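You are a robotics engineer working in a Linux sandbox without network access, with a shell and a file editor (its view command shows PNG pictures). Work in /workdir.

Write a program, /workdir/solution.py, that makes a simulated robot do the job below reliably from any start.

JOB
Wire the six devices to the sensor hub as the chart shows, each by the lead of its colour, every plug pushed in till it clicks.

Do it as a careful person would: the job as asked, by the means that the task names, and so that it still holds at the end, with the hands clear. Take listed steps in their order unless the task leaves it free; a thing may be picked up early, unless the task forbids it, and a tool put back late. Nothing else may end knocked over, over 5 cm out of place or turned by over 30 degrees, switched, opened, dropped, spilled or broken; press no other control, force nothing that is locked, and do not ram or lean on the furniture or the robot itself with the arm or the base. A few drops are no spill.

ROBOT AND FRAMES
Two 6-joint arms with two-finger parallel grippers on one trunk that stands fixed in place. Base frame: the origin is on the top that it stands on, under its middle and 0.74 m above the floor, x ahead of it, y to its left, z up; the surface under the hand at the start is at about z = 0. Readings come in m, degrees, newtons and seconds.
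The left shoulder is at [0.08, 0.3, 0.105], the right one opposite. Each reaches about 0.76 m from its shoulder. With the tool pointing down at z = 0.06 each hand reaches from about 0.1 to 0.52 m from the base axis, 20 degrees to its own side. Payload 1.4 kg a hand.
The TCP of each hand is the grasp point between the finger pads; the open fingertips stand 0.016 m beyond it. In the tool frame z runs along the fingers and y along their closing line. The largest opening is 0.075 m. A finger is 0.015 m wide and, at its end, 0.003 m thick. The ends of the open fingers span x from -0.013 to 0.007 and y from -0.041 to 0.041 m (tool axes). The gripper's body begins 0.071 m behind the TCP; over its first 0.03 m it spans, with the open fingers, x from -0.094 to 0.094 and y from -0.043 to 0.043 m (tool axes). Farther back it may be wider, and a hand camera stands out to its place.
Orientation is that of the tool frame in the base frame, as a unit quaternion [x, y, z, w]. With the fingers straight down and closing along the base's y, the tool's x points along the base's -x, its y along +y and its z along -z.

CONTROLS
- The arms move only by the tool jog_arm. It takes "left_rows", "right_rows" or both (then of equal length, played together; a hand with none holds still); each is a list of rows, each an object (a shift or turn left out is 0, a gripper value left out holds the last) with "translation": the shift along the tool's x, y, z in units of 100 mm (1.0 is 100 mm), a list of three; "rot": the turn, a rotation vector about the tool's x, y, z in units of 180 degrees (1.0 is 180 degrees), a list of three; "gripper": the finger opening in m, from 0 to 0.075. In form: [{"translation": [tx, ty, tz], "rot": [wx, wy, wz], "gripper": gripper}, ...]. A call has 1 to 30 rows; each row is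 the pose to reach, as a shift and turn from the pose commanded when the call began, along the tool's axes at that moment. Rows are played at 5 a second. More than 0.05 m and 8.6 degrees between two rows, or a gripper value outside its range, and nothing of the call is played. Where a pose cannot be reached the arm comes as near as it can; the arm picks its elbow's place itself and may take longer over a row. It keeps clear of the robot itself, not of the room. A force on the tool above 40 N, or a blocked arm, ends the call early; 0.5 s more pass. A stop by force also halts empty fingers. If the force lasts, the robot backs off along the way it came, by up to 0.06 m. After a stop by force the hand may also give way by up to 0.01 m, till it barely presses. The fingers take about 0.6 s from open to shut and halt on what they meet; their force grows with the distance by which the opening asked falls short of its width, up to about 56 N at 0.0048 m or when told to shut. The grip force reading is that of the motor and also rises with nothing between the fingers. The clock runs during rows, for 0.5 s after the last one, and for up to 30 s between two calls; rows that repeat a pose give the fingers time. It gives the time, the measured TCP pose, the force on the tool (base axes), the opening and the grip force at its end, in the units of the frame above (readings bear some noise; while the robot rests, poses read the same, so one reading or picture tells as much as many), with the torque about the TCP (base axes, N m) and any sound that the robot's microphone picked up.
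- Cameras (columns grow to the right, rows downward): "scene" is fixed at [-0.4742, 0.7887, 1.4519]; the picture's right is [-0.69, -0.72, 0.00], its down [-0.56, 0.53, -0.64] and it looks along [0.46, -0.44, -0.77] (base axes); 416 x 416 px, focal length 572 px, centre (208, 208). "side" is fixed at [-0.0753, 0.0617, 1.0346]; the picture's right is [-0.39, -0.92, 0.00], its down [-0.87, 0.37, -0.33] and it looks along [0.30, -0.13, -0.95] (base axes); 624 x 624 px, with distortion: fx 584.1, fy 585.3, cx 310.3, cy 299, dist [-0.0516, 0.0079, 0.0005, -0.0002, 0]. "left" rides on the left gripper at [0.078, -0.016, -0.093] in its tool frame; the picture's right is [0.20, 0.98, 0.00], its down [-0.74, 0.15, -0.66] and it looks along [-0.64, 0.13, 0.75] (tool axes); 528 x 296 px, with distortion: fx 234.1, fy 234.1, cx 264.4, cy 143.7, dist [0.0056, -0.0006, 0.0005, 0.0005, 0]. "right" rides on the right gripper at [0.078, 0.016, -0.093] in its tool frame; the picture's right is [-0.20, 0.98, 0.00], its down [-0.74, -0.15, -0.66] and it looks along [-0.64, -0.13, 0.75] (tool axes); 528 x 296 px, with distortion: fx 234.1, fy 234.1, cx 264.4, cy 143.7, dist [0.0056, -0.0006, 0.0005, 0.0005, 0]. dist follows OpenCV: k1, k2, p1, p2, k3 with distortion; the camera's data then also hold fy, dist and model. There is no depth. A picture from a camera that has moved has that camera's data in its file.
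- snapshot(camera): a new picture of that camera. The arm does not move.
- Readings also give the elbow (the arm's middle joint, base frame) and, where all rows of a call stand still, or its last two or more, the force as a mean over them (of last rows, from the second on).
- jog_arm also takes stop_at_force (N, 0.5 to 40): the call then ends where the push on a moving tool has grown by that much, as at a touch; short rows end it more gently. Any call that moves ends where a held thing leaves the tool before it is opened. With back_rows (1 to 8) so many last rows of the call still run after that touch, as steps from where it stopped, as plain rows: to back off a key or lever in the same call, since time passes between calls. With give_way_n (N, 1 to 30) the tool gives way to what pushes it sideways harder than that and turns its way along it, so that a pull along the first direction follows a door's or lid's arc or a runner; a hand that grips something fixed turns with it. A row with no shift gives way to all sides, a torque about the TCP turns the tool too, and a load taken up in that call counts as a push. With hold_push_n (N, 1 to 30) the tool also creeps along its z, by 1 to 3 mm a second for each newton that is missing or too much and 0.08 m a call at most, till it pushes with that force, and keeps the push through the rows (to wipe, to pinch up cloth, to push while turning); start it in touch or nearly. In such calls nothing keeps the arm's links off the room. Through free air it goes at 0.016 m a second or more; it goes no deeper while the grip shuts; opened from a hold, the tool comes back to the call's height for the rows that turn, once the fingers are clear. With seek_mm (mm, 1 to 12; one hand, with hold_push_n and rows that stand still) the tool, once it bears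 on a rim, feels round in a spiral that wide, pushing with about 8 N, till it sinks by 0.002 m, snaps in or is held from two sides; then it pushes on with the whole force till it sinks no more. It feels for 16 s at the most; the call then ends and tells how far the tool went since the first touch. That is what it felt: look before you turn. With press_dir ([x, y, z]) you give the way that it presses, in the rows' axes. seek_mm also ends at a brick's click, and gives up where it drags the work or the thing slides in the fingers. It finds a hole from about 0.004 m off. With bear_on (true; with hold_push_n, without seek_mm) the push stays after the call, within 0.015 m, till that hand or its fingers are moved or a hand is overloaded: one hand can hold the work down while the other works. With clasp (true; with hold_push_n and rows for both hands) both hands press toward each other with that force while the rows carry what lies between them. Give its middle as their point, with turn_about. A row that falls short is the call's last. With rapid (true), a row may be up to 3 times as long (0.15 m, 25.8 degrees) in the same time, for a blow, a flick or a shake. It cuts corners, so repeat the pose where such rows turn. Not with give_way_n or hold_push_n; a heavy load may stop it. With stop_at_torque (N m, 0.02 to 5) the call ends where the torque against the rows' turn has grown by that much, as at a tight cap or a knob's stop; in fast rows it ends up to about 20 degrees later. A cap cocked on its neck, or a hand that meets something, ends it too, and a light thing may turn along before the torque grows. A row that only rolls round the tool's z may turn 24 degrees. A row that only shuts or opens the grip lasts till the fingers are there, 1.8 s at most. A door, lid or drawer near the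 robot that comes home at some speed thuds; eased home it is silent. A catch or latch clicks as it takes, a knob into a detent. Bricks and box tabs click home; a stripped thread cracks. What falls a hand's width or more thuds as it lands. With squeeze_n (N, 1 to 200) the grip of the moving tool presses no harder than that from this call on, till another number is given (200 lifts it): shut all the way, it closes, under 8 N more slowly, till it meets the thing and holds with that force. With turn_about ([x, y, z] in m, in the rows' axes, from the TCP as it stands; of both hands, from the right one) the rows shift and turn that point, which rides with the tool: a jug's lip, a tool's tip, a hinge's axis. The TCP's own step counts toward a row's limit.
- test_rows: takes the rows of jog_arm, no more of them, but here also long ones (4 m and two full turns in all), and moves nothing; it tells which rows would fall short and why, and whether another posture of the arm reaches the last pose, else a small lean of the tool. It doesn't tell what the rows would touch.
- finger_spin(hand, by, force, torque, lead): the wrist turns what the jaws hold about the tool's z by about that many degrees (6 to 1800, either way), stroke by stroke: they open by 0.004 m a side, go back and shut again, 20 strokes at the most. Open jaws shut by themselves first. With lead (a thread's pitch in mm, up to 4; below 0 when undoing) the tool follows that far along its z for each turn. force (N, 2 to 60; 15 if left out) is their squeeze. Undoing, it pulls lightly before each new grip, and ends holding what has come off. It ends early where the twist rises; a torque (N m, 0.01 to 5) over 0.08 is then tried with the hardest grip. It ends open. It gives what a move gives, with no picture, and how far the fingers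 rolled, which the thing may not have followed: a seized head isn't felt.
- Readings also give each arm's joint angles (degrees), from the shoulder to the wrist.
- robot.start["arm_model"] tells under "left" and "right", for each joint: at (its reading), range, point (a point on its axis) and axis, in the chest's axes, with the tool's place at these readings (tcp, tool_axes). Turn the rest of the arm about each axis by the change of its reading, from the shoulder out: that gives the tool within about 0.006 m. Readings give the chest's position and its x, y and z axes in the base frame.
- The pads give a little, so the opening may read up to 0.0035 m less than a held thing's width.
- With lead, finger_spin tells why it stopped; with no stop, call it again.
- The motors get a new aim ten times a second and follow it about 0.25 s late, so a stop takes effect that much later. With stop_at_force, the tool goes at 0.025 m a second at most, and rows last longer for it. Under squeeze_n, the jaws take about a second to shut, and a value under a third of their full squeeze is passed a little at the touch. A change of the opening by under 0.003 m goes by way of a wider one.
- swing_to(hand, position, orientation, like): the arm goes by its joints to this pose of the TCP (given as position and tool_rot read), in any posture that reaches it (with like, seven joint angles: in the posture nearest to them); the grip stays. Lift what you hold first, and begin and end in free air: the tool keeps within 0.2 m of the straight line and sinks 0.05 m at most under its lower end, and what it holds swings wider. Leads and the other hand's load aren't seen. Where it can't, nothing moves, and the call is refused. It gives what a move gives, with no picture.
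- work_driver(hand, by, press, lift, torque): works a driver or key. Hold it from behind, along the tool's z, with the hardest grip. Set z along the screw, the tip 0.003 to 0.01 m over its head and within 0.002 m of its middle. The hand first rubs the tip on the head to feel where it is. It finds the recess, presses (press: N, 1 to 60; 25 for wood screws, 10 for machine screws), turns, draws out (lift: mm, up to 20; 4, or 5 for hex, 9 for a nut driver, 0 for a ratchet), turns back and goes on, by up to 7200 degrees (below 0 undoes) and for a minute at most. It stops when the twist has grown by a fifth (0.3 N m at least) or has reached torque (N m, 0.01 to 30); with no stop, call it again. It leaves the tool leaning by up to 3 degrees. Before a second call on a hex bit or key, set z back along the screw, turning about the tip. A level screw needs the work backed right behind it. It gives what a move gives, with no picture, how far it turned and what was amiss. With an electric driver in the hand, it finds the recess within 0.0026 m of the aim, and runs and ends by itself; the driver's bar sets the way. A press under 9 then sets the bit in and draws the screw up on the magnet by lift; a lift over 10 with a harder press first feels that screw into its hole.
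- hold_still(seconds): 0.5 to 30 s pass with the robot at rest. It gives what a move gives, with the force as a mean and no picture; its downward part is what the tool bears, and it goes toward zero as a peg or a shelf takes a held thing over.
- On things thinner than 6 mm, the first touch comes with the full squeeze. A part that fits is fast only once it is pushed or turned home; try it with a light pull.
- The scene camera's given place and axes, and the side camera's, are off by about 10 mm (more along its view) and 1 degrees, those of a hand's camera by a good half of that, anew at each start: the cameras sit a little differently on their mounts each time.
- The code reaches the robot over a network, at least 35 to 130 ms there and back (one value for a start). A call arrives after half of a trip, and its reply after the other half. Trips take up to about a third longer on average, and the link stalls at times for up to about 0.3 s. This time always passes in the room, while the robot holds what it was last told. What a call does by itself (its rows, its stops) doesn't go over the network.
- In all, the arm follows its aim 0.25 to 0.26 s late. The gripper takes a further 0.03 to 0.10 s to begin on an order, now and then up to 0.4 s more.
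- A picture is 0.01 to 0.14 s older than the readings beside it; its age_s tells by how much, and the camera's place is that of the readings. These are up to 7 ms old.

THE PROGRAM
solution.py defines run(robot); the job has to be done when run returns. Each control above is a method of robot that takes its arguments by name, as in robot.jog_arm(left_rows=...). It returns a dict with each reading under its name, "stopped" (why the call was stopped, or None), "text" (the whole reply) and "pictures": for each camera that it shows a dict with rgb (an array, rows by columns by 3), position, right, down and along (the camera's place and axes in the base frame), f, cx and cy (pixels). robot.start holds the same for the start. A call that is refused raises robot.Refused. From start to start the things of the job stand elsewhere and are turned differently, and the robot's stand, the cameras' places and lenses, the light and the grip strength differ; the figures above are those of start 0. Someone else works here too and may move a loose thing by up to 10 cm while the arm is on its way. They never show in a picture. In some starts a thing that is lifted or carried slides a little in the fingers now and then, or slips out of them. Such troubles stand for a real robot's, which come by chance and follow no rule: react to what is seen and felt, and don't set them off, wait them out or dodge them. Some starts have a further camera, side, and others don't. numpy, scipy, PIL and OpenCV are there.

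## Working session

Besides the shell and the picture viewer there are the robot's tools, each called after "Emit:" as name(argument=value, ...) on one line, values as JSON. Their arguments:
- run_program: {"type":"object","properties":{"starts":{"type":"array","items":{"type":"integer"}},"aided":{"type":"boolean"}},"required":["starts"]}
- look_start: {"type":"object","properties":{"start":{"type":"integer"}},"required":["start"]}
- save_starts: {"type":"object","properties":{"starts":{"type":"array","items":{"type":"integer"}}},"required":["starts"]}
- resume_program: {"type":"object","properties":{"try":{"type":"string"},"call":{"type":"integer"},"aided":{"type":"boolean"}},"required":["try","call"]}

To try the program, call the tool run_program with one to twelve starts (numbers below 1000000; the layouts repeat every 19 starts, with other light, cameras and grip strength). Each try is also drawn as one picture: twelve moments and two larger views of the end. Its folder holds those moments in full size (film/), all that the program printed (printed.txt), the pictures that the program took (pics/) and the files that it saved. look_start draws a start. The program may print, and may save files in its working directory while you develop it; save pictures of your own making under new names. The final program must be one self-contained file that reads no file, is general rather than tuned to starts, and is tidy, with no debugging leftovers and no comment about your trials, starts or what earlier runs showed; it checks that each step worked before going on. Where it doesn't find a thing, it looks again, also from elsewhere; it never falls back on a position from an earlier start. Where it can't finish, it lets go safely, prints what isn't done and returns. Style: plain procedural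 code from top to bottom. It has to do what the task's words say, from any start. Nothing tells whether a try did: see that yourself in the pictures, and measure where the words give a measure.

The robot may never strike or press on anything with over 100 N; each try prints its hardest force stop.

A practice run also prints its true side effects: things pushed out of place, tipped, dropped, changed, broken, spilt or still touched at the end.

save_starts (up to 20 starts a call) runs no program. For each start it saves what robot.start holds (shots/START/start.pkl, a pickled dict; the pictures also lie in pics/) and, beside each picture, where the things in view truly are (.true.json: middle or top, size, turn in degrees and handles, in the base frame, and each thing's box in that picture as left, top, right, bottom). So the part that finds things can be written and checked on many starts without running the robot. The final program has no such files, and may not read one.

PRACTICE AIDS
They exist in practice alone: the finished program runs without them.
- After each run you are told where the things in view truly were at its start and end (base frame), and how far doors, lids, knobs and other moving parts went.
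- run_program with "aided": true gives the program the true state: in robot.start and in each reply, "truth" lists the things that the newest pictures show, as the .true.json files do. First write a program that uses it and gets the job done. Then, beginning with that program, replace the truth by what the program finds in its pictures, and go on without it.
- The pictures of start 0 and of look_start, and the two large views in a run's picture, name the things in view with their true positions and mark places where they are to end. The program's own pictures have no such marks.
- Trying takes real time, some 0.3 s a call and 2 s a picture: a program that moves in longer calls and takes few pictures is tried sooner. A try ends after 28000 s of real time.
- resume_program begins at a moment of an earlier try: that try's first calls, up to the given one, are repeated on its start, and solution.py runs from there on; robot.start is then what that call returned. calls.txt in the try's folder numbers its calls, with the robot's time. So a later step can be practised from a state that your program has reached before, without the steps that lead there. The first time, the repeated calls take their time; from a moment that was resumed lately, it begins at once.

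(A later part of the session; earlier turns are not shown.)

```bash
cd /workdir && cat src/p3_see.py src/p4_plugs.py
```

```text
# ---------------------------------------------------------------- pictures

def picture_pose(picture):
    axes = np.array([picture['right'], picture['down'], picture['along']]).T
    return pose(picture['position'], Rotation.from_matrix(axes).as_matrix())


def make_lens(picture):
    height, width = picture['rgb'].shape[:2]
    matrix = np.array([[picture['f'], 0, picture['cx']],
                       [0, picture.get('fy', picture['f']), picture['cy']], [0, 0, 1]], float)
    distortion = np.array(picture.get('dist', np.zeros(5)), float)
    pixels = np.mgrid[:height, :width][::-1].reshape(2, -1).T.astype(float)
    flat = cv2.undistortPoints(pixels[:, None], matrix, distortion)[:, 0]
    rays = np.c_[flat, np.ones(len(flat))]
    rays /= np.linalg.norm(rays, axis=1, keepdims=True)
    return {'matrix': matrix, 'distortion': distortion, 'rays': rays.reshape(height, width, 3)}


def to_pixels(lens, local):
    """Pixels of points given in the camera's axes."""
    depth = np.maximum(local[..., 2], MM)
    x, y = local[..., 0] / depth, local[..., 1] / depth
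    k1, k2, p1, p2, k3 = lens['distortion']
    r2 = np.minimum(x * x + y * y, 4)
    gain = 1 + r2 * (k1 + r2 * (k2 + r2 * k3))
    bent = np.stack([x * gain + 2 * p1 * x * y + p2 * (r2 + 2 * x * x),
                     y * gain + p1 * (r2 + 2 * y * y) + 2 * p2 * x * y], -1)
    return bent * np.diag(lens['matrix'])[:2] + lens['matrix'][:2, 2]


def project(lens, eye, points):
    return to_pixels(lens, (points - eye[:3, 3]) @ eye[:3, :3])


def sample(image, pixels):
    pixels = np.clip(pixels, -1000, 2000).astype(np.float32)
    return cv2.remap(image, pixels, None, cv2.INTER_CUBIC)


def eye_of(view):
    """Where the camera stood for a view, by the present knowledge of its arm."""
    return nudged(view['tool'], view['twists'] @ view['arm']['errors']) @ view['arm']['mount']


def hand_mask(arm, gap):
    """The pixels that the hand's own fingers and body cover."""
    mask = np.zeros(arm['lens']['rays'].shape[:2], np.uint8)
    solids = [GRIPPER_BODY, GRIPPER_BODY + [0, 0, 11 * MM]]
    for side in (1, -1):
        corners = finger_corners(gap, side)
        solids += [corners[i:i + 2].reshape(-1, 3) for i in range(len(corners) - 1)]
    for solid in solids:
        pixels = np.clip(project(arm['lens'], arm['mount'], solid), -2000, 2000)
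        cv2.fillConvexPoly(mask, cv2.convexHull(np.rint(pixels).astype(np.int32)), 1)
    return ndimage.binary_dilation(mask)


def look(job, arm):
    reply = job['robot'].snapshot(camera=arm['name'])
    listen(job, reply)
    picture = reply['pictures'][arm['name']]
    tool = picture_pose(picture) @ arm['unmount']
    view = {'arm': arm, 'rgb': picture['rgb'], 'tool': tool, 'gap': arm['gap'], 'hand': hand_mask(arm, arm['gap']),
            'twists': error_twists(tool, chain(arm, arm['now'])[1])}
    dbg('look', view=view, now=arm['now'], errors=arm['errors'], mount=arm['mount'], rail=job['rail'])
    return view


def find_fingertips(arm, views):
    """Correct the camera's place on the hand by the tips of the open fingers.

    The fingers are what stays dark in all views.
    """
    lights = [view['rgb'].mean(2, dtype=np.float32) for view in views]
    bright = np.max([np.minimum(light / np.percentile(light, 80), 1) for light in lights], 0)
    tips = (FINGERTIP + [0, views[0]['gap'] / 2, 0]) * [[1, 1, 1], [1, -1, 1]]
    steps, found = np.arange(-38, 38, 0.25), []
    for tip in tips:
        end, root = project(arm['lens'], arm['mount'], np.array([tip, tip - [0, 0, 10 * MM]]))
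        ahead = (end - root) / np.linalg.norm(end - root)
        grid = end + steps[:, None, None] * ahead * 1.25 + steps[None, :, None] * [ahead[1], -ahead[0]]
        patch = sample(bright.astype(np.float32), grid)
        labels = ndimage.label(patch < np.mean(np.percentile(patch, [1, 90])))[0]
        finger = grid[labels == np.bincount(labels[0], minlength=2)[1:].argmax() + 1]
        if len(finger) == 0:
            return False
        found.append(finger[finger @ ahead > (finger @ ahead).max() - 3].mean(0))
    fit = least_squares(lambda shift: (project(arm['lens'], pose(shift) @ arm['mount'], tips) - found).ravel(),
                        np.zeros(3), x_scale=MM)
    dbg('tips', arm=arm['name'], shift=fit.x, miss=fit.fun)
    if np.abs(fit.fun).max() > 2.5 or np.linalg.norm(fit.x) > 0.04:
        return False
    arm['mount'] = pose(fit.x) @ arm['mount']
    return True


# ---------------------------------------------------------------- sockets

def socket_points(rail):
    """The sockets of a rail given by x, y, z, yaw, stretch and each socket's own shift."""
    along = SOCKET_PLACES * (1 + rail[4]) + rail[5:]
    return rail[:3] + np.outer(along, [-np.sin(rail[3]), np.cos(rail[3]), 0])


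def socket_frame(job, socket):
    return level(socket_points(job['rail'])[socket], job['rail'][3])


def ring_likeness(image, step):
    """Normalised correlation with a socket's white ring and dark hole."""
    size = round(10.5 * MM / step)
    radius = np.hypot(*np.mgrid[-size:size + 1, -size:size + 1]) * step / MM
    ring = np.clip((radius - 3.2) / 1.2 + 0.5, 0, 1) * np.clip((8.4 - radius) / 1.2 + 0.5, 0, 1)
    disc = (radius < 9.6).astype(np.float32)
    ring = (ring - ring[disc > 0].mean()) * disc
    total = cv2.filter2D(image, -1, disc)
    spread = np.maximum(cv2.filter2D(image * image, -1, disc) - total * total / disc.sum(), 0)
    return cv2.filter2D(image, -1, ring / np.linalg.norm(ring)) / np.sqrt(spread + 25 * disc.sum())


def find_rings(view, face):
    """Empty sockets in a view, as points on the upright plane x = face and as pixels."""
    arm, eye, step = view['arm'], eye_of(view), 0.75 * MM
    y, z = np.meshgrid(eye[1, 3] - np.arange(-0.4, 0.4, step), np.arange(0.11, -0.04, -step))
    plane = np.dstack([np.full_like(y, face), y, z])
    pixels = project(arm['lens'], eye, plane)
    image = sample(view['rgb'].mean(2, dtype=np.float32), pixels)
    free = sample(1 - view['hand'].astype(np.float32), pixels) > 0.5
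    free = ndimage.minimum_filter(free, 21, mode='constant')
    free &= face - eye[0, 3] > 0.5 * np.linalg.norm(plane - eye[:3, 3], axis=2)
    score = np.max([ring_likeness(image, step * scale) for scale in (0.85, 0.93, 1, 1.08, 1.17)], 0)
    points = []
    for i, j in zip(*np.nonzero(free & (score > 0.77) & (score == ndimage.maximum_filter(score, 21)))):
        down, right = ((a - c) / (2 * (a - 2 * b + c) - 1e-9)
                       for a, b, c in (score[i - 1:i + 2, j], score[i, j - 1:j + 2]))
        points.append(plane[i, j] - np.array([0, right, down]) * step)
    points = np.reshape(points, (-1, 3))
    return points, project(arm['lens'], eye, points)


def recognise_rail(view):
    """Find the rail by the spacing of its rings alone: (pixels, sockets, middle), or None."""
    origin, best, best_score = eye_of(view)[:3, 3], None, 5.5
    for face in origin[0] + np.array([0.17, 0.21, 0.26, 0.32]):
        points, pixels = find_rings(view, face)
        rays = points - origin
        for yaw in np.arange(-8, 8.1, 1) * DEG if len(points) > 5 else ():
            normal, along = turned([0, 0, yaw]).T[:2]
            for distance in (face - origin[0]) * np.arange(0.8, 1.25, 0.01):
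                hits = rays * (distance / (rays @ normal))[:, None]
                offsets = (hits @ along)[:, None] - SOCKET_PLACES
                misses = np.abs(offsets[None] - offsets.reshape(-1, 1, 1))
                scores = np.exp(-(misses.min(1) / (4 * MM)) ** 2).sum(1)
                k = scores.argmax()
                if scores[k] > best_score:
                    sockets = np.nonzero(misses[k].min(0) < 5 * MM)[0]
                    middle = origin + normal * distance + along * offsets.ravel()[k]
                    best, best_score = (pixels[misses[k].argmin(0)[sockets]], sockets, middle), scores[k]
    return best


def calibrate(job):
    """Fit the rail's place and both arms' errors to all sockets sighted so far."""
    arms, sightings, rail = list(job['arms'].values()), job['sightings'], job['rail']
    spread = np.r_[1, 1, 0.3 * MM, 3 * DEG, 0.005, np.full(len(SOCKET_PLACES), 1 * MM)]
    usual = np.r_[rail[:2], SOCKET_HEIGHT, np.zeros(len(rail) - 3)]
    groups = []
    for k, arm in enumerate(arms):
        own = [sighting for sighting in sightings if sighting['arm'] is arm]
        if own:
            groups.append((k, arm, {key: np.array([s[key] for s in own])
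                                    for key in ('tool', 'twists', 'socket', 'pixel')}))

    def residuals(values):
        points = socket_points(usual + values[:len(rail)] * spread)
        errors, parts = values[len(rail):].reshape(2, -1), [values]
        for k, arm, seen in groups:
            twists = seen['twists'] @ errors[k]
            axes = Rotation.from_rotvec(twists[:, 3:]).as_matrix() @ seen['tool'][:, :3, :3]
            towards = points[seen['socket']] - seen['tool'][:, :3, 3] - twists[:, :3]
            pixels = project(arm['lens'], arm['mount'], np.einsum('ni,nij->nj', towards, axes))
            misses = (pixels - seen['pixel']) / 0.5
            parts.append((misses / (1 + (misses ** 2).sum(1, keepdims=True) / 4) ** 0.25).ravel())
            parts.append(twists[:, :3].ravel() / (2.5 * MM * len(twists) ** 0.5))
        return np.concatenate(parts)

    first = np.r_[(rail - usual) / spread, arms[0]['errors'], arms[1]['errors']]
    values = least_squares(residuals, first, method='lm', x_scale='jac', xtol=1e-4, ftol=1e-4).x
    job['rail'] = usual + values[:len(rail)] * spread
    arms[0]['errors'], arms[1]['errors'] = values[len(rail):].reshape(2, -1)


def empty_sockets(job, view, leeway=0):
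    """The pixel of each socket whose ring and hole a view shows. Several rings alike may be off by up to leeway."""
    def worth(shift):
        matches = np.exp(-(np.linalg.norm(offsets - shift, axis=2) / 0.01) ** 2).max(0).sum()
        return matches - shift.any() - np.linalg.norm(shift) / 0.04

    points, pixels = find_rings(view, job['rail'][0])
    if len(points) == 0:
        return {}
    offsets = points[:, None] - socket_points(job['rail'])
    shifts = [np.zeros(3), *offsets[np.linalg.norm(offsets, axis=2) < leeway]]
    distances = np.linalg.norm(offsets - max(shifts, key=worth), axis=2)
    return {socket: pixels[distances[:, socket].argmin()] for socket in np.nonzero(distances.min(0) < 0.014)[0]}


def sight_sockets(job, view, afresh=False):
    """Add the empty sockets in a view to the calibration.

    Gives, for each, how far it is seen from its calibrated place.
    """
    if afresh:
        match = recognise_rail(view)
        if match is None:
            return {}
        pixels, sockets, middle = match
        if not job['sightings']:
            job['rail'][:2] = middle[:2]
        seen = dict(zip(sockets, pixels))
    else:
        seen = empty_sockets(job, view, 0.045 if job['wiring'] is None else 0)
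        seen = {socket: pixel for socket, pixel in seen.items() if socket not in job['filled']}
    for socket, pixel in seen.items():
        job['sightings'].append({'arm': view['arm'], 'tool': view['tool'], 'twists': view['twists'],
                                 'socket': socket, 'pixel': pixel})
    if seen:
        calibrate(job)
    eye, offsets = eye_of(view), {}
    for socket, pixel in seen.items():
        point = socket_points(job['rail'])[socket]
        ray = eye[:3, :3] @ sample(view['arm']['lens']['rays'], pixel.reshape(1, 1, 2))[0, 0]
        offsets[socket] = eye[:3, 3] + ray * (point[0] - eye[0, 3]) / ray[0] - point
    dbg('sockets', offsets=offsets, rail=job['rail'])
    return offsets


# ---------------------------------------------------------------- plugs

def colour_maps(rgb, plain):
    """How much each pixel looks like each lead. plain marks what is mostly white ground."""
    image = cv2.GaussianBlur(rgb.astype(np.float32), (0, 0), 0.5) + 2
    light = image.mean(2)
    glare = image.max(2) > 251
    plain = plain & (np.ptp(image, axis=2) < 0.3 * image.max(2))
    white = np.percentile(light[plain], 70)
    lit = plain & (light > 0.6 * white)
    if (lit & ~glare).sum() > 500:
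        lit &= ~glare
    image /= np.median((image / light[..., None])[lit], axis=0)
    hue, saturation, value = cv2.split(cv2.cvtColor(image / white, cv2.COLOR_RGB2HSV))
    maps = {}
    for colour, (own_hue, own_saturation) in HUES.items():
        off = np.abs((hue - own_hue + 180) % 360 - 180)
        maps[colour] = (np.clip((14 - off) / 4, 0, 1) * np.clip((value - 0.1) / 0.06, 0, 1)
                        * np.clip((saturation / own_saturation - 0.1) / 0.8, 0, 1))
    vivid = ndimage.binary_dilation((saturation > 0.27) & (value > 0.12), iterations=2)
    soft = cv2.GaussianBlur(image, (0, 0), 0.7) + 6
    blueness = np.log(2 * soft[..., 2] / (soft[..., 0] + soft[..., 1]))
    ground = (plain & ~vivid & ~glare & (value > 0.45) & (np.abs(blueness) < 0.05)).astype(np.float32)
    blueness -= cv2.GaussianBlur(blueness * ground, (0, 0), 18) / (cv2.GaussianBlur(ground, (0, 0), 18) + 0.01)
    blueness *= (~vivid & ~glare) * np.clip((value - 0.2) / 0.08, 0, 1)
    fullest = np.clip(ndimage.maximum_filter(cv2.GaussianBlur(blueness, (0, 0), 2), 13), 0.05, 0.12)
    maps['grey'] = np.clip((blueness / fullest - 0.2) / 0.6, 0, 1)
    return maps, vivid


def study(job, view):
    """Add to a view its rays, where they meet the table, and its colour maps."""
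    eye = view['eye'] = eye_of(view)
    view['rays'] = view['arm']['lens']['rays'] @ eye[:3, :3].T
    view['range'] = (PLUG_RADIUS - eye[2, 3]) / np.minimum(view['rays'][..., 2], -0.001)
    view['ground'] = eye[:3, 3] + view['rays'] * view['range'][..., None]
    ahead, aside = np.moveaxis(view['ground'][..., :2] - job['rail'][:2], 2, 0)
    view['table'] = ((ahead < np.where(np.abs(aside) < RAIL_SPANS[-1] + 0.02, -8 * MM, 0.04))
                     & (view['ground'][..., 0] > 0.1) & (-ROOM_RIGHT < aside) & (aside < 0.7)
                     & (view['range'] < 0.42) & ~view['hand'])
    view['maps'], view['vivid'] = colour_maps(view['rgb'], view['table'] if view['table'].mean() > 0.05
                                              else ~view['hand'])
    return view


def outline_distance(rays, origin, plug, parts):
    """How far each ray passes outside the outline of a plug's parts (below 0: inside)."""
    axis, offset = plug[:3, 0], origin - plug[:3, 3]
    across = offset - (offset @ axis) * axis
    lean, dot = rays @ axis, rays @ across
    sin2 = np.maximum(1 - lean * lean, 1e-6)
    sin, cos = np.sqrt(sin2), np.maximum(np.abs(lean), 1e-3)
    square = np.maximum(across @ across - dot * dot / sin2, 1e-12)
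    low, high, radius = parts.T[..., None]
    beyond = np.abs(offset @ axis - dot / sin2 * lean - (low + high) / 2) - (high - low) / 2
    rise = np.maximum(beyond, 0) * sin / cos
    radial = np.sqrt(square + rise * rise)
    sideways = (radial - radius) * radial / np.sqrt(square + (rise / cos) ** 2)
    return np.maximum(sideways, beyond * sin - radius * cos).min(0)


def plug_patch(view, colour, plug, margin):
    """The pixels within margin of a plug's outline: what they show, and which tell nothing about it."""
    origin = view['eye'][:3, 3]
    towards = plug[:3, 3] - origin
    distance = np.linalg.norm(towards)
    near = view['rays'] @ towards > distance * np.cos(0.045 / distance)
    near[near] = outline_distance(view['rays'][near], origin, plug, np.vstack([PLUG_SLEEVE, PLUG_METAL])) < margin
    seen, others = view['maps'][colour][near], view['vivid'][near]
    if colour != 'grey':
        others = np.max([view['maps'][other][near] for other in COLOURS if other != colour], 0) > 0.4
    unsure = outline_distance(view['rays'][near], origin, plug, CABLE_ROOM) < 0
    if colour == 'grey':
        unsure |= outline_distance(view['rays'][near], origin, plug, PLUG_METAL) < MM
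    unsure &= outline_distance(view['rays'][near], origin, plug, PLUG_SLEEVE[1:]) > 0
    ends = project(view['arm']['lens'], view['eye'], placed(plug, [[-0.022, 0, 0], [0.012, 0, 0]]))
    return {'rays': view['rays'][near], 'origin': origin, 'seen': seen, 'hidden': view['hand'][near] | others | unsure,
            'pixel': (towards @ view['eye'][:3, 2]) / view['arm']['lens']['matrix'][0, 0],
            'framed': bool((ends > 0).all() and (ends < near.shape[::-1]).all())}


def plug_misses(patch, plug, bloat=0.0):
    """The plug's coloured outline as it would look in a patch, and how the patch differs."""
    outside = outline_distance(patch['rays'], patch['origin'], plug, PLUG_SLEEVE)
    if (plug[:3, 3] - patch['origin']) @ plug[:3, 0] < 0:
        outside = np.maximum(outside, -outline_distance(patch['rays'], patch['origin'], plug, PLUG_METAL))
    drawn = 1 / (1 + np.exp(np.clip((outside / patch['pixel'] - bloat) / 0.55, -30, 30)))
    return drawn, (drawn - patch['seen']) * ~patch['hidden']


def fit_plug(views, colour, guess, spread):
    """Fit a plug's pose to views: (pose, share of its outline that disagrees).

    spread is how far it may be from guess: along, aside, up, yaw, and dip about one of its ends.
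    """
    def posed(values):
        along, aside, up, yaw, dip = values[:5] * spread
        rise = PLUG_FOOT * (np.hypot(dip, DEG) - DEG)
        return guess @ level([along, aside, up + rise], yaw) @ pose(axes=turned([0, dip, 0]))

    def residuals(values):
        misses = np.concatenate([plug_misses(patch, posed(values), 0.4 * values[5])[1] for patch in patches])
        return np.r_[misses / (1 + (misses / 0.5) ** 2) ** 0.25, 1.5 * values]

    values = np.zeros(6)
    for margin in (7 * MM, 4 * MM):
        patches = [plug_patch(view, colour, posed(values), margin) for view in views]
        values = least_squares(residuals, values, method='lm', x_scale='jac', max_nfev=15, xtol=1e-3, ftol=1e-3).x
    patch = plug_patch(views[-1], colour, posed(values), 4 * MM)
    drawn, misses = plug_misses(patch, posed(values), 0.4 * values[5])
    shown = drawn[~patch['hidden']].sum()
    if not patch['framed'] or shown < max(20, 0.45 * drawn.sum()):
        return posed(values), np.inf
    return posed(values), (misses ** 2).sum() / shown


def same_plug(one, other):
    along, aside, _ = np.abs((other[:3, 3] - one[:3, 3]) @ one[:3, :3])
    return along < 0.036 and aside < 0.011


def is_seated(job, view, colour, plug):
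    """Whether what looks like a lying plug is something on the rail, seen from above."""
    origin = view['eye'][:3, 3]
    spot = origin + (plug[:3, 3] - origin) * (origin[2] - SOCKET_HEIGHT) / (origin[2] - plug[2, 3])
    sockets = [socket for socket, own in job['filled'].items() if own == colour]
    seats = socket_points(job['rail'])[sockets] - [0.022, 0, 0]
    ahead, aside = (placed(plug, [[0, 0, 0], [-0.03, 0, 0]])[:, :2] - job['rail'][:2]).T
    return (((ahead > -4 * MM) & (np.abs(aside) < RAIL_SPANS[-1] - 0.03)).any()
            or any(np.linalg.norm((spot - seat) * (0.6, 1, 1)) < 0.012 for seat in seats))


def find_plugs(job, view, colour):
    """The plugs of a colour that lie on the table in a view, best seen first, as (pose, miss)."""
    lens, shade = view['arm']['lens'], view['maps'][colour] * ~view['hand']
    depth = view['range'] * lens['rays'][..., 2]
    radius = ndimage.distance_transform_edt(cv2.GaussianBlur(shade, (0, 0), 1) > 0.5) * depth / lens['matrix'][0, 0]
    peaks = (radius > 3.6 * MM) & (radius < 16 * MM) & (radius == ndimage.maximum_filter(radius, 9)) & view['table']
    spots, found = [], []
    for spot in view['ground'][peaks][np.argsort(-radius[peaks])]:
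        if len(spots) < 8 and all(np.linalg.norm(spot - other) > 0.009 for other in spots):
            spots.append(spot)
    for spot in spots:
        patch = plug_patch(view, colour, level(spot, 0), 0.035)
        stride = 1 + len(patch['seen']) // 1500
        patch.update({key: patch[key][::stride] for key in ('rays', 'seen', 'hidden')}, pixel=2 * patch['pixel'])
        guesses = [[level(spot, yaw) @ pose([ahead, 0, 0]) for ahead in (0, 3 * MM, 7 * MM)]
                   for yaw in np.arange(0, 360, 12) * DEG]
        misses = np.array([[(plug_misses(patch, guess)[1] ** 2).sum() for guess in row] for row in guesses])
        best = misses.min(1)
        dips = [k for k in np.argsort(best) if best[k] <= min(best[k - 1], best[(k + 1) % len(best)])]
        found += [fit_plug([view], colour, guesses[k][misses[k].argmin()], LYING_SPREAD) for k in dips[:2]]
    plugs = []
    for plug, miss in sorted(found, key=lambda fit: fit[1] - 0.04 * fit[0][0, 0]):
        if miss < 0.33 and not is_seated(job, view, colour, plug) and not any(same_plug(p, plug) for p, _ in plugs):
            plugs.append((plug, miss))
    return plugs
```

```bash
cd /workdir && sed -n 1,420p src/p6_job.py
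```

```text
# ---------------------------------------------------------------- looking round

def take_turn(job, arm):
    """Get the other arm out of this one's way."""
    if job['working'] not in (None, arm['name']):
        park(job, job['arms'][job['working']])
    job['working'] = arm['name']


def look_from(job, arm, viewpoint):
    """Add the view from a viewpoint to the views of the rail and the chart, if the arm gets there."""
    back, aside, z, yaw, tilt, roll = viewpoint
    side = arm['side']
    goal = pose([job['rail'][0] - back, job['rail'][1] + side * aside, z], attitude(side * yaw, tilt, side * roll))
    take_turn(job, arm)
    if strain(arm, goal) < 1 and travel(job, arm, goal, pace=0.04):
        job['views'].append(look(job, arm))
        sight_sockets(job, job['views'][-1])


def bend_of(plug):
    """Roughly where the lead that lies behind a loose plug turns round."""
    return placed(plug, [-0.2, 0, 0])


def note_plugs(job, view, wanted=None):
    """Update where the loose plugs lie by a view from above. Gives those of the wanted colour as (pose, miss)."""
    result = []
    for colour, known in job['loose'].items():
        fits = find_plugs(job, view, colour)[:len(known)] if known else []
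        seen = [plug for plug, miss in fits if miss < 0.2]
        if seen and colour not in job['bends']:
            job['bends'][colour] = np.mean([bend_of(plug) for plug in seen], 0)
            known[:] = [seen[0].copy() for _ in known]
        if seen:
            gaps = np.array([[(plug - other)[:3, 3] for other in known] for plug in seen])
            for i, k in zip(*linear_sum_assignment((gaps ** 2).sum(2))):
                known[k] = seen[i]
        if colour == wanted:
            dbg('search', colour=colour, plugs=fits)
            result = [fit for fit in fits if fit[1] < 0.2] or fits[:1]
    return result


def survey(job, arm):
    """Find the rail, calibrate the arm and its camera on it, and note where the leads lie."""
    take_turn(job, arm)
    for x, y, z in ((0.28, 0.10, 0.16), (0.26, 0.02, 0.13), (0.25, 0.18, 0.2), (0.32, 0.06, 0.14)):
        if move(job, arm, [pose([x, arm['side'] * y, z], attitude(tilt=35))], pace=0.04):
            view = look(job, arm)
            if sight_sockets(job, view, afresh=True):
                job['views'].append(view)
                break
    else:
        return False
    for viewpoint in SURVEY_VIEWS:
        look_from(job, arm, viewpoint)
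    views = [view for view in job['views'] if view['arm'] is arm]
    if not find_fingertips(arm, views):
        return False
    calibrate(job)
    for view in views:
        view['hand'] = hand_mask(arm, view['gap'])
    for view in views[-2:]:
        note_plugs(job, study(job, view))
    return True


def look_down(job, x, y, yaw=0):
    """A view from above on a spot of the table, by whichever arm gets there, or None."""
    def cost(option):
        arm, goal = option
        return -goal[0, 3], max(strain(arm, goal), 0.65), arm['name'] != job['working']

    x, y = np.clip(x - 0.02, 0.22, job['rail'][0] - 0.07), max(y, job['rail'][1] + 0.1 - ROOM_RIGHT)
    goals = [pose([x - back, y, 0.135], attitude(yaw, 5)) for back in (0, 0.03)]
    for arm, goal in sorted(itertools.product(job['arms'].values(), goals), key=cost):
        if strain(arm, goal) < 0.95:
            take_turn(job, arm)
            arm['opening'] = WIDE
            if travel(job, arm, goal, pace=0.04):
                view = look(job, arm)
                sight_sockets(job, view)
                return study(job, view)
    return None


def search(job, colour, start):
    """Look down on a lead, first about start: (view, its loose plugs).

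    Once a poor sighting has misled, it looks everywhere for a better one.
    """
    x, y = job['rail'][:2]
    sweep = [(x - back, y + aside, 0) for back in (0.05, 0.19) for aside in np.linspace(-0.47, 0.55, 7)]
    sweep += [(0.26, side * aside, side * yaw) for side in (1, -1) for aside, yaw in REAR_VIEWS]
    least, best = np.inf, (None, [])
    for spot in [start] + sorted(sweep, key=lambda spot: np.linalg.norm(spot[:2] - start)):
        view = look_down(job, *spot)
        fits = note_plugs(job, view, colour) if view else []
        if fits and fits[0][1] < least:
            least, best = fits[0][1], (view, [plug for plug, _ in fits])
        if least < (0.2 if 'misled' in job['tried'][colour] else 1):
            break
    return best


# ---------------------------------------------------------------- picking up

def clearance(job, tool, gap):
    """How far the hand at this pose stays from the hub, the devices, seated plugs and what stands round the table."""
    fingers = [finger_corners(gap, side).reshape(-1, 3) for side in (1, -1)]
    points = placed(tool, np.vstack([*fingers, GRIPPER_BODY, CAMERA_BODY, WRIST]))
    ahead, aside, z = (points - [*job['rail'][:2], 0]).T
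    top = RAIL_TOPS[np.searchsorted(RAIL_SPANS, np.abs(aside))]
    beside = (np.abs(aside[:, None] - SOCKET_PLACES[list(job['filled'])]) < 0.016).any(1) & (z < 0.06)
    return np.min([np.maximum(-ahead - 0.036 * beside, z - top), ROOM_AHEAD - ahead, ROOM_RIGHT + aside,
                   np.hypot(*points[:, :2].T) - MAST_RADIUS])


def has_room(job, arm, tool, limit=0.95):
    """Whether the arm can come down to a pose, clear of the rail, its own body and its joints' ends."""
    return (clearance(job, tool, NARROW) > 3 * MM
            and all(strain(arm, pose([0, 0, up]) @ tool) < limit for up in (0, LOW)))


def gripping_pose(plug, yaw=0, tilt=GRIP_TILT, along=0):
    """Where the tool grips a plug, from behind unless yaw is 180, with its fingertips just off the table."""
    axes = attitude(yaw, tilt)
    tool = plug @ pose([along - GRIP_BACK, 0, 0] - axes @ PAD, axes)
    return pose([0, 0, max(0, TIP_CLEARANCE - placed(tool, FINGER_ENDS)[:, 2].min())]) @ tool


def usual_hold():
    """The pose in tool axes of a plug that is gripped as it should be."""
    plug = pose([0, 0, PLUG_RADIUS])
    return np.linalg.inv(gripping_pose(plug)) @ plug


def clutter(views, poses, colour, along, opening):
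    """How much of other cables and plugs is where the fingers would come down.

    The views are one from above and one from behind, each with the plug's pose in it.
    """
    half = opening / MM / 2 + 4
    grid = np.mgrid[-9:9.1:2, -half:half + 0.1:2, 3:44:2].reshape(3, -1).T * MM
    grid[:, 0] += along - GRIP_BACK - 0.3 * grid[:, 2] * (grid[:, 0] < 0)
    shown = []
    for view, plug in zip(views, poses):
        points, origin = placed(level([*plug[:2, 3], 0], yaw_of(plug)), grid), view['eye'][:3, 3]
        pixels = project(view['arm']['lens'], view['eye'], points)[None]
        rays = (points - origin) / np.linalg.norm(points - origin, axis=1, keepdims=True)
        own = {'grey': outline_distance(rays, origin, plug, PLUG_METAL) < 2.5 * MM}
        own[colour] = outline_distance(rays, origin, plug, np.vstack([PLUG_SLEEVE, PLUG_METAL, OWN_CABLE])) < 2.5 * MM
        seen = []
        for other in COLOURS:
            if view is views[0]:
                shade = view['maps'][other] * (view['table'] if other == 'grey' else ~view['hand'])
            else:
                shade = np.maximum(view['maps'][other], view['hand'])
            seen.append(sample(shade.astype(np.float32), pixels)[0] * (1 - own.get(other, 0)) > 0.6)
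        shown.append(seen)
    return np.all(shown, 0).any(0).sum()


def choose_grip(job, colour, plug, socket):
    """How to take a plug: (arm, grip, where along it there is room, whether it can go straight to the socket)."""
    for along in sorted({min(entry[0], 0) for entry in ENTRIES}, reverse=True):
        options = []
        for arm, grip in itertools.product(job['arms'].values(), GRIPS):
            tool = gripping_pose(plug, *grip, along)
            if has_room(job, arm, tool):
                onward = best_roll(job, arm, socket, np.linalg.inv(tool) @ plug)[1] if grip == GRIPS[0] else 2
                cost = (strain(arm, tool) + min(onward, 2) + grip[0] / 180 + 0.2 * (arm['side'] * (socket - 5.5) > 0)
                        + job['tried'][colour].count((arm['name'], grip)))
                options.append((cost, arm, grip, along, onward < 1.1))
        if options:
            return min(options, key=lambda option: option[0])[1:]
    return None


def choose_entry(job, arm, views, poses, colour, grip, foremost):
    """Where along a plug the fingers come down, and how wide, so as to catch no other cable."""
    costs = {}
    for along, opening, bother in ENTRIES:
        tool = gripping_pose(poses[0], *grip, along)
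        if along == foremost or (min(along, 0) <= foremost and has_room(job, arm, tool)):
            costs[along, opening] = (bother + clutter(views, poses, colour, along, opening)
                                     + 45 * job['tried'][colour].count(along)
                                     + 8 * (along < 0) * len(job['laid'][colour]))
    entry = min(costs, key=costs.get)
    dbg('note', s='E' + ','.join('%d' % cost for cost in costs.values()) + '>%.0f' % (entry[0] / MM))
    job['tried'][colour].append(entry[0])
    return entry


def held_pose(job, view, colour, held, spread):
    """The pose in tool axes of the plug in the hand, corrected by a view if that shows it well."""
    tool = study(job, view)['eye'] @ np.linalg.inv(view['arm']['mount'])
    plug, miss = fit_plug([view], colour, tool @ held, spread)
    dbg('held', colour=colour, plug=plug, miss=miss, held=np.linalg.inv(tool) @ plug, guess=held, carried=spread is CARRIED_SPREAD)
    return np.linalg.inv(tool) @ plug if miss < 0.12 and colour != 'grey' else held


def is_snagged(view, colour, held):
    """Whether another cable runs between the fingers, so that no line across the plug's back is all its own colour."""
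    aside, up = np.meshgrid(np.arange(-4.5, 4.6, 0.5) * MM, np.arange(-2, 8.1, 0.5) * MM)
    points = placed(held, np.dstack([np.full_like(up, PLUG_SLEEVE[-1, 0]), aside, up]))
    own = ~view['vivid'] if colour == 'grey' else view['maps'][colour] > 0.3
    lines = sample(own.astype(np.float32), project(view['arm']['lens'], view['arm']['mount'], points)) > 0.5
    return np.sort(lines.mean(1))[-3:].mean() < 0.83


def holding(arm):
    return 0.011 < arm['gap'] < 0.0145


def pinching(arm):
    return arm['opening'] == 0 and 0.001 < arm['gap'] < 0.0145


def refined(plug, near, least):
    """A lying plug by two fits: its place along by the one from above, the rest by the near one.

    A pitch under least counts as none.
    """
    pitch = np.arcsin(near[2, 0]) + 2 * DEG
    pitch *= abs(pitch) > least
    flat = level([*near[:2, 3], PLUG_RADIUS + PLUG_FOOT * abs(pitch)], yaw_of(near))
    return flat @ pose([(plug - flat)[:3, 3] @ flat[:3, 0], 0, 0], turned([0, -pitch, 0]))


def close_on(job, arm, plug, grip, along, opening):
    """Come down at along from a plug's middle, slide back to the middle if ahead of it, and shut the fingers."""
    entry, goal = gripping_pose(plug, *grip, along), gripping_pose(plug, *grip, min(along, 0))
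    arm['opening'], pace = opening, 0.012 if clearance(job, entry, NARROW) > 0.015 else 0.005
    if not move(job, arm, [pose([0, 0, HOVER]) @ entry, pose([0, 0, 9 * MM]) @ entry], pace, rest=2):
        return
    if along > 0:
        move(job, arm, [pose([0, 0, 2 * MM]) @ entry], pace=0.005, rest=0, touching=True)
        set_fingers(job, arm, NARROW)
        move(job, arm, [pose([0, 0, 3 * MM]) @ goal], pace=0.006, rest=2)
    opening = arm['opening']
    for lift in arm['lift'] + np.arange(3) * 1.5 * MM:
        move(job, arm, [pose([0, 0, lift]) @ goal], pace=0.005, rest=1, touching=True)
        if np.linalg.norm((hand_pose(arm) - goal)[:3, 3]) > 7 * MM or set_fingers(job, arm, 0):
            return
        arm['opening'], arm['lift'] = opening, min(arm['lift'] + 0.75 * MM, 1.5 * MM)


def slide(job, arm, way):
    """Slide what is held along the table, as far as there is room, to get it from under what lies on it.

    False if the hand is held back, as by a seated plug's cable between the fingers.
    """
    start = hand_pose(arm)
    dbg('note', s='drag')
    for length in np.arange(8, 41, 8) * MM:
        goal = pose(way * length + [0, 0, 4 * MM]) @ start
        if length > 0.02 and not has_room(job, arm, goal):
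            break
        move(job, arm, [goal], pace=0.008, rest=1, touching=True)
        dbg('note', s='%.0f' % ((goal - hand_pose(arm))[:3, 3] @ way / MM))
        if (goal - hand_pose(arm))[:3, 3] @ way > 8 * MM:
            move(job, arm, [hand_pose(arm)], rest=0, touching=True)
            return False
    return True


def pick_up(job, arm, colour, plug, grip, foremost):
    """Grip a lying plug and lift it: (its pose in tool axes, whether that is fit for plugging in), or None."""
    take_turn(job, arm)
    arm['opening'] = NARROW
    if not travel(job, arm, pose([0, 0, HOVER]) @ gripping_pose(plug, *grip, foremost)):
        job['tried'][colour].append((arm['name'], grip))
        return None
    view, result = study(job, look(job, arm)), None
    near, miss = fit_plug([view], colour, level([*plug[:2, 3], PLUG_RADIUS], yaw_of(plug)), HOVER_SPREAD)
    dbg('hover', colour=colour, plug=near, miss=miss, guess=plug)
    if 0.5 < miss < np.inf or (miss < 0.2 and np.linalg.norm((near - plug)[:3, 3]) > 0.018):
        job['tried'][colour].append('misled')
        if job['tried'][colour].count('misled') < 3:
            return None
    views, poses = (job['overview'], view), (plug, near if miss < 0.3 else plug)
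    along, opening = choose_entry(job, arm, views, poses, colour, grip, foremost)
    if miss < 0.12:
        guesses = [refined(plug, near, 6 * DEG), refined(plug, near, np.inf), plug]
        plug = max(guesses, key=lambda guess: clearance(job, gripping_pose(guess, *grip, along), NARROW) > 2 * MM)
    close_on(job, arm, plug, grip, along, opening)
    held = np.linalg.inv(gripping_pose(plug, *grip, min(along, 0))) @ plug
    if holding(arm) and along >= 0:
        held[[0, 2], 3] = (np.linalg.inv(hand_pose(arm)) @ plug)[[0, 2], 3]
        view = look(job, arm)
        askew = miss < 0.3 and abs(np.arcsin(near[2, 0]) + 2 * DEG) > 8 * DEG
        result = held_pose(job, view, colour, held, GRIPPED_SPREAD), not askew or len(job['laid'][colour]) > 2
        if grip[0] == 0 and is_snagged(view, colour, result[0]) and job['tried'][colour].count('snagged') < 4:
            dbg('note', s='SNAGGED')
            job['tried'][colour].append('snagged')
            result = None
    elif pinching(arm) and along < 0 and slide(job, arm, -level([0, 0, 0], yaw_of(plug))[:3, 0]):
        result = held, False
    dbg('grip', gap=arm['gap'], ok=result is not None, held=result and result[0], arm=arm['name'], colour=colour)
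    if result is not None and carry(job, arm, colour, [pose([0, 0, HOVER]) @ hand_pose(arm)]):
        return result
    if pinching(arm):
        home = socket_points(job['rail'])[list(job['wiring'][colour]), 1].mean()
        slide(job, arm, np.array([0.2, np.sign(home - plug[1, 3]), 0]))
    set_fingers(job, arm, NARROW)
    move(job, arm, [pose([0, 0, HOVER]) @ hand_pose(arm)], pace=0.015, rest=0)
    return None


# ---------------------------------------------------------------- laying down

def below(job, socket, plug):
    """Near 1 if a plug lies right below a socket, where it is hard to get at once that is filled."""
    ahead, aside = (placed(plug, [[-0.02, 0, 0], [0, 0, 0]]) - socket_points(job['rail'])[socket])[:, :2].T
    return (np.exp(-(aside / 0.04) ** 2) * np.clip((ahead + 0.11) / 0.05, 0, 1)).max()


def strewn(view, colour, spots):
    """For each spot, the share of its ground that a view from above shows covered by other leads."""
    others = np.max([view['maps'][other] * view['table'] for other in COLOURS if other != colour], 0) > 0.5
    ground = np.mgrid[-70:21:3, -15:16:3, 0:21:20].reshape(3, -1).T * MM
    pixels = project(view['arm']['lens'], view['eye'], np.array([placed(spot, ground) for spot in spots]))
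    return sample(others.astype(np.float32), pixels).mean(1)


def spot_below(job, arm, held):
    """The spot on the table below the plug in the hand, or as little before or behind it as leaves room."""
    now = hand_pose(arm) @ held
    spots = [level([now[0, 3] + ahead, now[1, 3], PLUG_RADIUS + 2 * MM], yaw_of(now))
             for ahead in sorted(np.arange(-0.1, 0.101, 0.01), key=abs)]
    return max(spots, key=lambda spot: has_room(job, arm, spot @ np.linalg.inv(held)))


def choose_spot(job, arm, colour, held, socket):
    """A spot near the plug in the hand that is free and stays so, where an arm can take it up for its socket."""
    def cost(spot):
        taut = max(np.linalg.norm(spot[:3, 3] - seats[twin]) - 0.27, 0) if twin in job['filled'] else 0
        return (sum(weight * covers(course, spot) for weight, course in courses)
                + 2 * max(below(job, other, spot) for other in range(len(seats)) if other != socket)
                + 3 * np.linalg.norm((spot - now)[:2, 3]) + abs(spot[1, 3] - seats[socket, 1])
                + 20 * taut + 0.6 * abs(yaw_of(spot)))

    def is_handy(spot):
        turns = [spot @ level([0, 0, 0], yaw * DEG) for yaw in (-20, 0, 20)]
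        return any(all(has_room(job, taker, gripping_pose(turn), 0.9) for turn in turns) for taker in takers)

    now, twin, seats = hand_pose(arm) @ held, sum(job['wiring'][colour]) - socket, socket_points(job['rail'])
    courses = [(weight, cable_course(job, other, moves)) for other in COLOURS if other != colour
               for weight, moves in ((0.5, moves_of(job, other)), (0.25, []))]
    courses += [(1, plug[None, :2, 3]) for plug in sum(job['loose'].values(), job['laid'][colour])]
    courses += [(1.5, np.linspace(seats[twin, :2], seats[twin, :2] - [0.2, 0], 20))]
    takers = [taker for taker in job['arms'].values() if best_roll(job, taker, socket, usual_hold())[1] < 1.1]
    spots = [level([job['rail'][0] - back, now[1, 3] + aside, PLUG_RADIUS + 2 * MM], yaw_of(now) * turn)
             for back in (0.07, 0.09, 0.11, 0.135, 0.16, 0.2) for aside in np.arange(-0.26, 0.261, 0.02)
             for turn in (0, 0.5, 1)]
    costs = np.minimum(15 * strewn(job['overview'], colour, spots), 2) + [cost(spot) for spot in spots]
    fallback = None
    for k in np.argsort(costs)[:250]:
        if abs(spots[k][1, 3] - job['rail'][1]) < 0.5 and has_room(job, arm, spots[k] @ np.linalg.inv(held), 0.88):
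            if is_handy(spots[k]):
                return spots[k]
            fallback = spots[k] if fallback is None else fallback
    return spot_below(job, arm, held) if fallback is None else fallback


def put_down(job, arm, colour, held, socket):
    """Lay the plug in the hand on the table, coming forward so that its cable trails behind it. Gives its pose."""
    spot = choose_spot(job, arm, colour, held, socket)
    goal = spot @ np.linalg.inv(held)
    behind = pose(-0.04 * spot[:3, 0]) @ goal
    behind = behind if has_room(job, arm, behind) else goal
    high = pose([0, 0, 0.13 if abs(yaw_of(spot) - yaw_of(hand_pose(arm) @ held)) > 25 * DEG else HOVER]) @ behind
    high = high if strain(arm, high) < 0.95 else pose([0, 0, HOVER]) @ behind
    if not carry(job, arm, colour, [*route(job, arm, high), pose([0, 0, 0.025]) @ behind, pose([0, 0, 5 * MM]) @ goal]):
        goal = spot_below(job, arm, held) @ np.linalg.inv(held)
        move(job, arm, [pose([0, 0, 0.03]) @ goal], pace=0.012, rest=0, touching=True)
    move(job, arm, [goal], pace=0.012, rest=1, touching=True)
    dbg('note', s='down(%.0f,%.0f,%.0f,%.0f)' % (*(hand_pose(arm) @ held)[:3, 3] / MM, yaw_of(spot) / DEG))
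    set_fingers(job, arm, NARROW)
    place = hand_pose(arm) @ held
    move(job, arm, [pose([0, 0, HOVER]) @ hand_pose(arm)], pace=0.02, rest=0)
    job['laid'][colour].append(place)
    job['tried'][colour] = []
    return place


def lift_clear(job, arm, colour, held, socket):
    """Lift the lead in the hand till it hangs free of the others, then lay it on top of them.

    Its twin plug comes down where it can be taken up for the lead's other socket.
    """
    def raised(x, y, z):
        ahead, aside = x - arm['points'][0, 0], max(arm['side'] * y, -0.08) * arm['side'] - arm['points'][0, 1]
        axes = attitude(0.6 * np.arctan2(aside, ahead) / DEG, GRIP_TILT + 165 * (z - 0.1))
        return pose([*(arm['points'][0, :2] + (ahead, aside)), z], axes)

    x, start, lane = job['rail'][0] - 0.08, hand_pose(arm)[1, 3], socket_points(job['rail'])[socket, 1]
    y = choose_spot(job, arm, colour, held, sum(job['wiring'][colour]) - socket)[1, 3]
    dbg('note', s='LIFT(%.0f,%.0f)' % (start / MM, y / MM))
    if carry(job, arm, colour, [raised(x - 0.02, start, z) for z in (0.13, 0.3, 0.45, HANGING)]):
        dbg('top')
        move(job, arm, [raised(x, y, HANGING)], pace=0.015, rest=5, touching=True)
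        dbg('top')
        move(job, arm, [raised(x, y, TOUCHING), raised(0.27, y, 0.4), raised(0.27, y, 0.3),
                        raised(0.3, (y + lane) / 2, 0.15)], pace=0.015, rest=0, touching=True)
        dbg('top')
        job['loose'][colour] = [level([x - 0.04, y, PLUG_RADIUS], 0)]


# ---------------------------------------------------------------- plugging in

def plugging_pose(job, socket, held, roll, depth, shift=(0, 0)):
    """Where the tool holds the pin's end that deep in a socket."""
    frame = socket_frame(job, socket) @ pose([depth - PIN_END, *shift], turned([roll * DEG, 0, 0]))
    return frame @ np.linalg.inv(held)


def best_roll(job, arm, socket, held):
```

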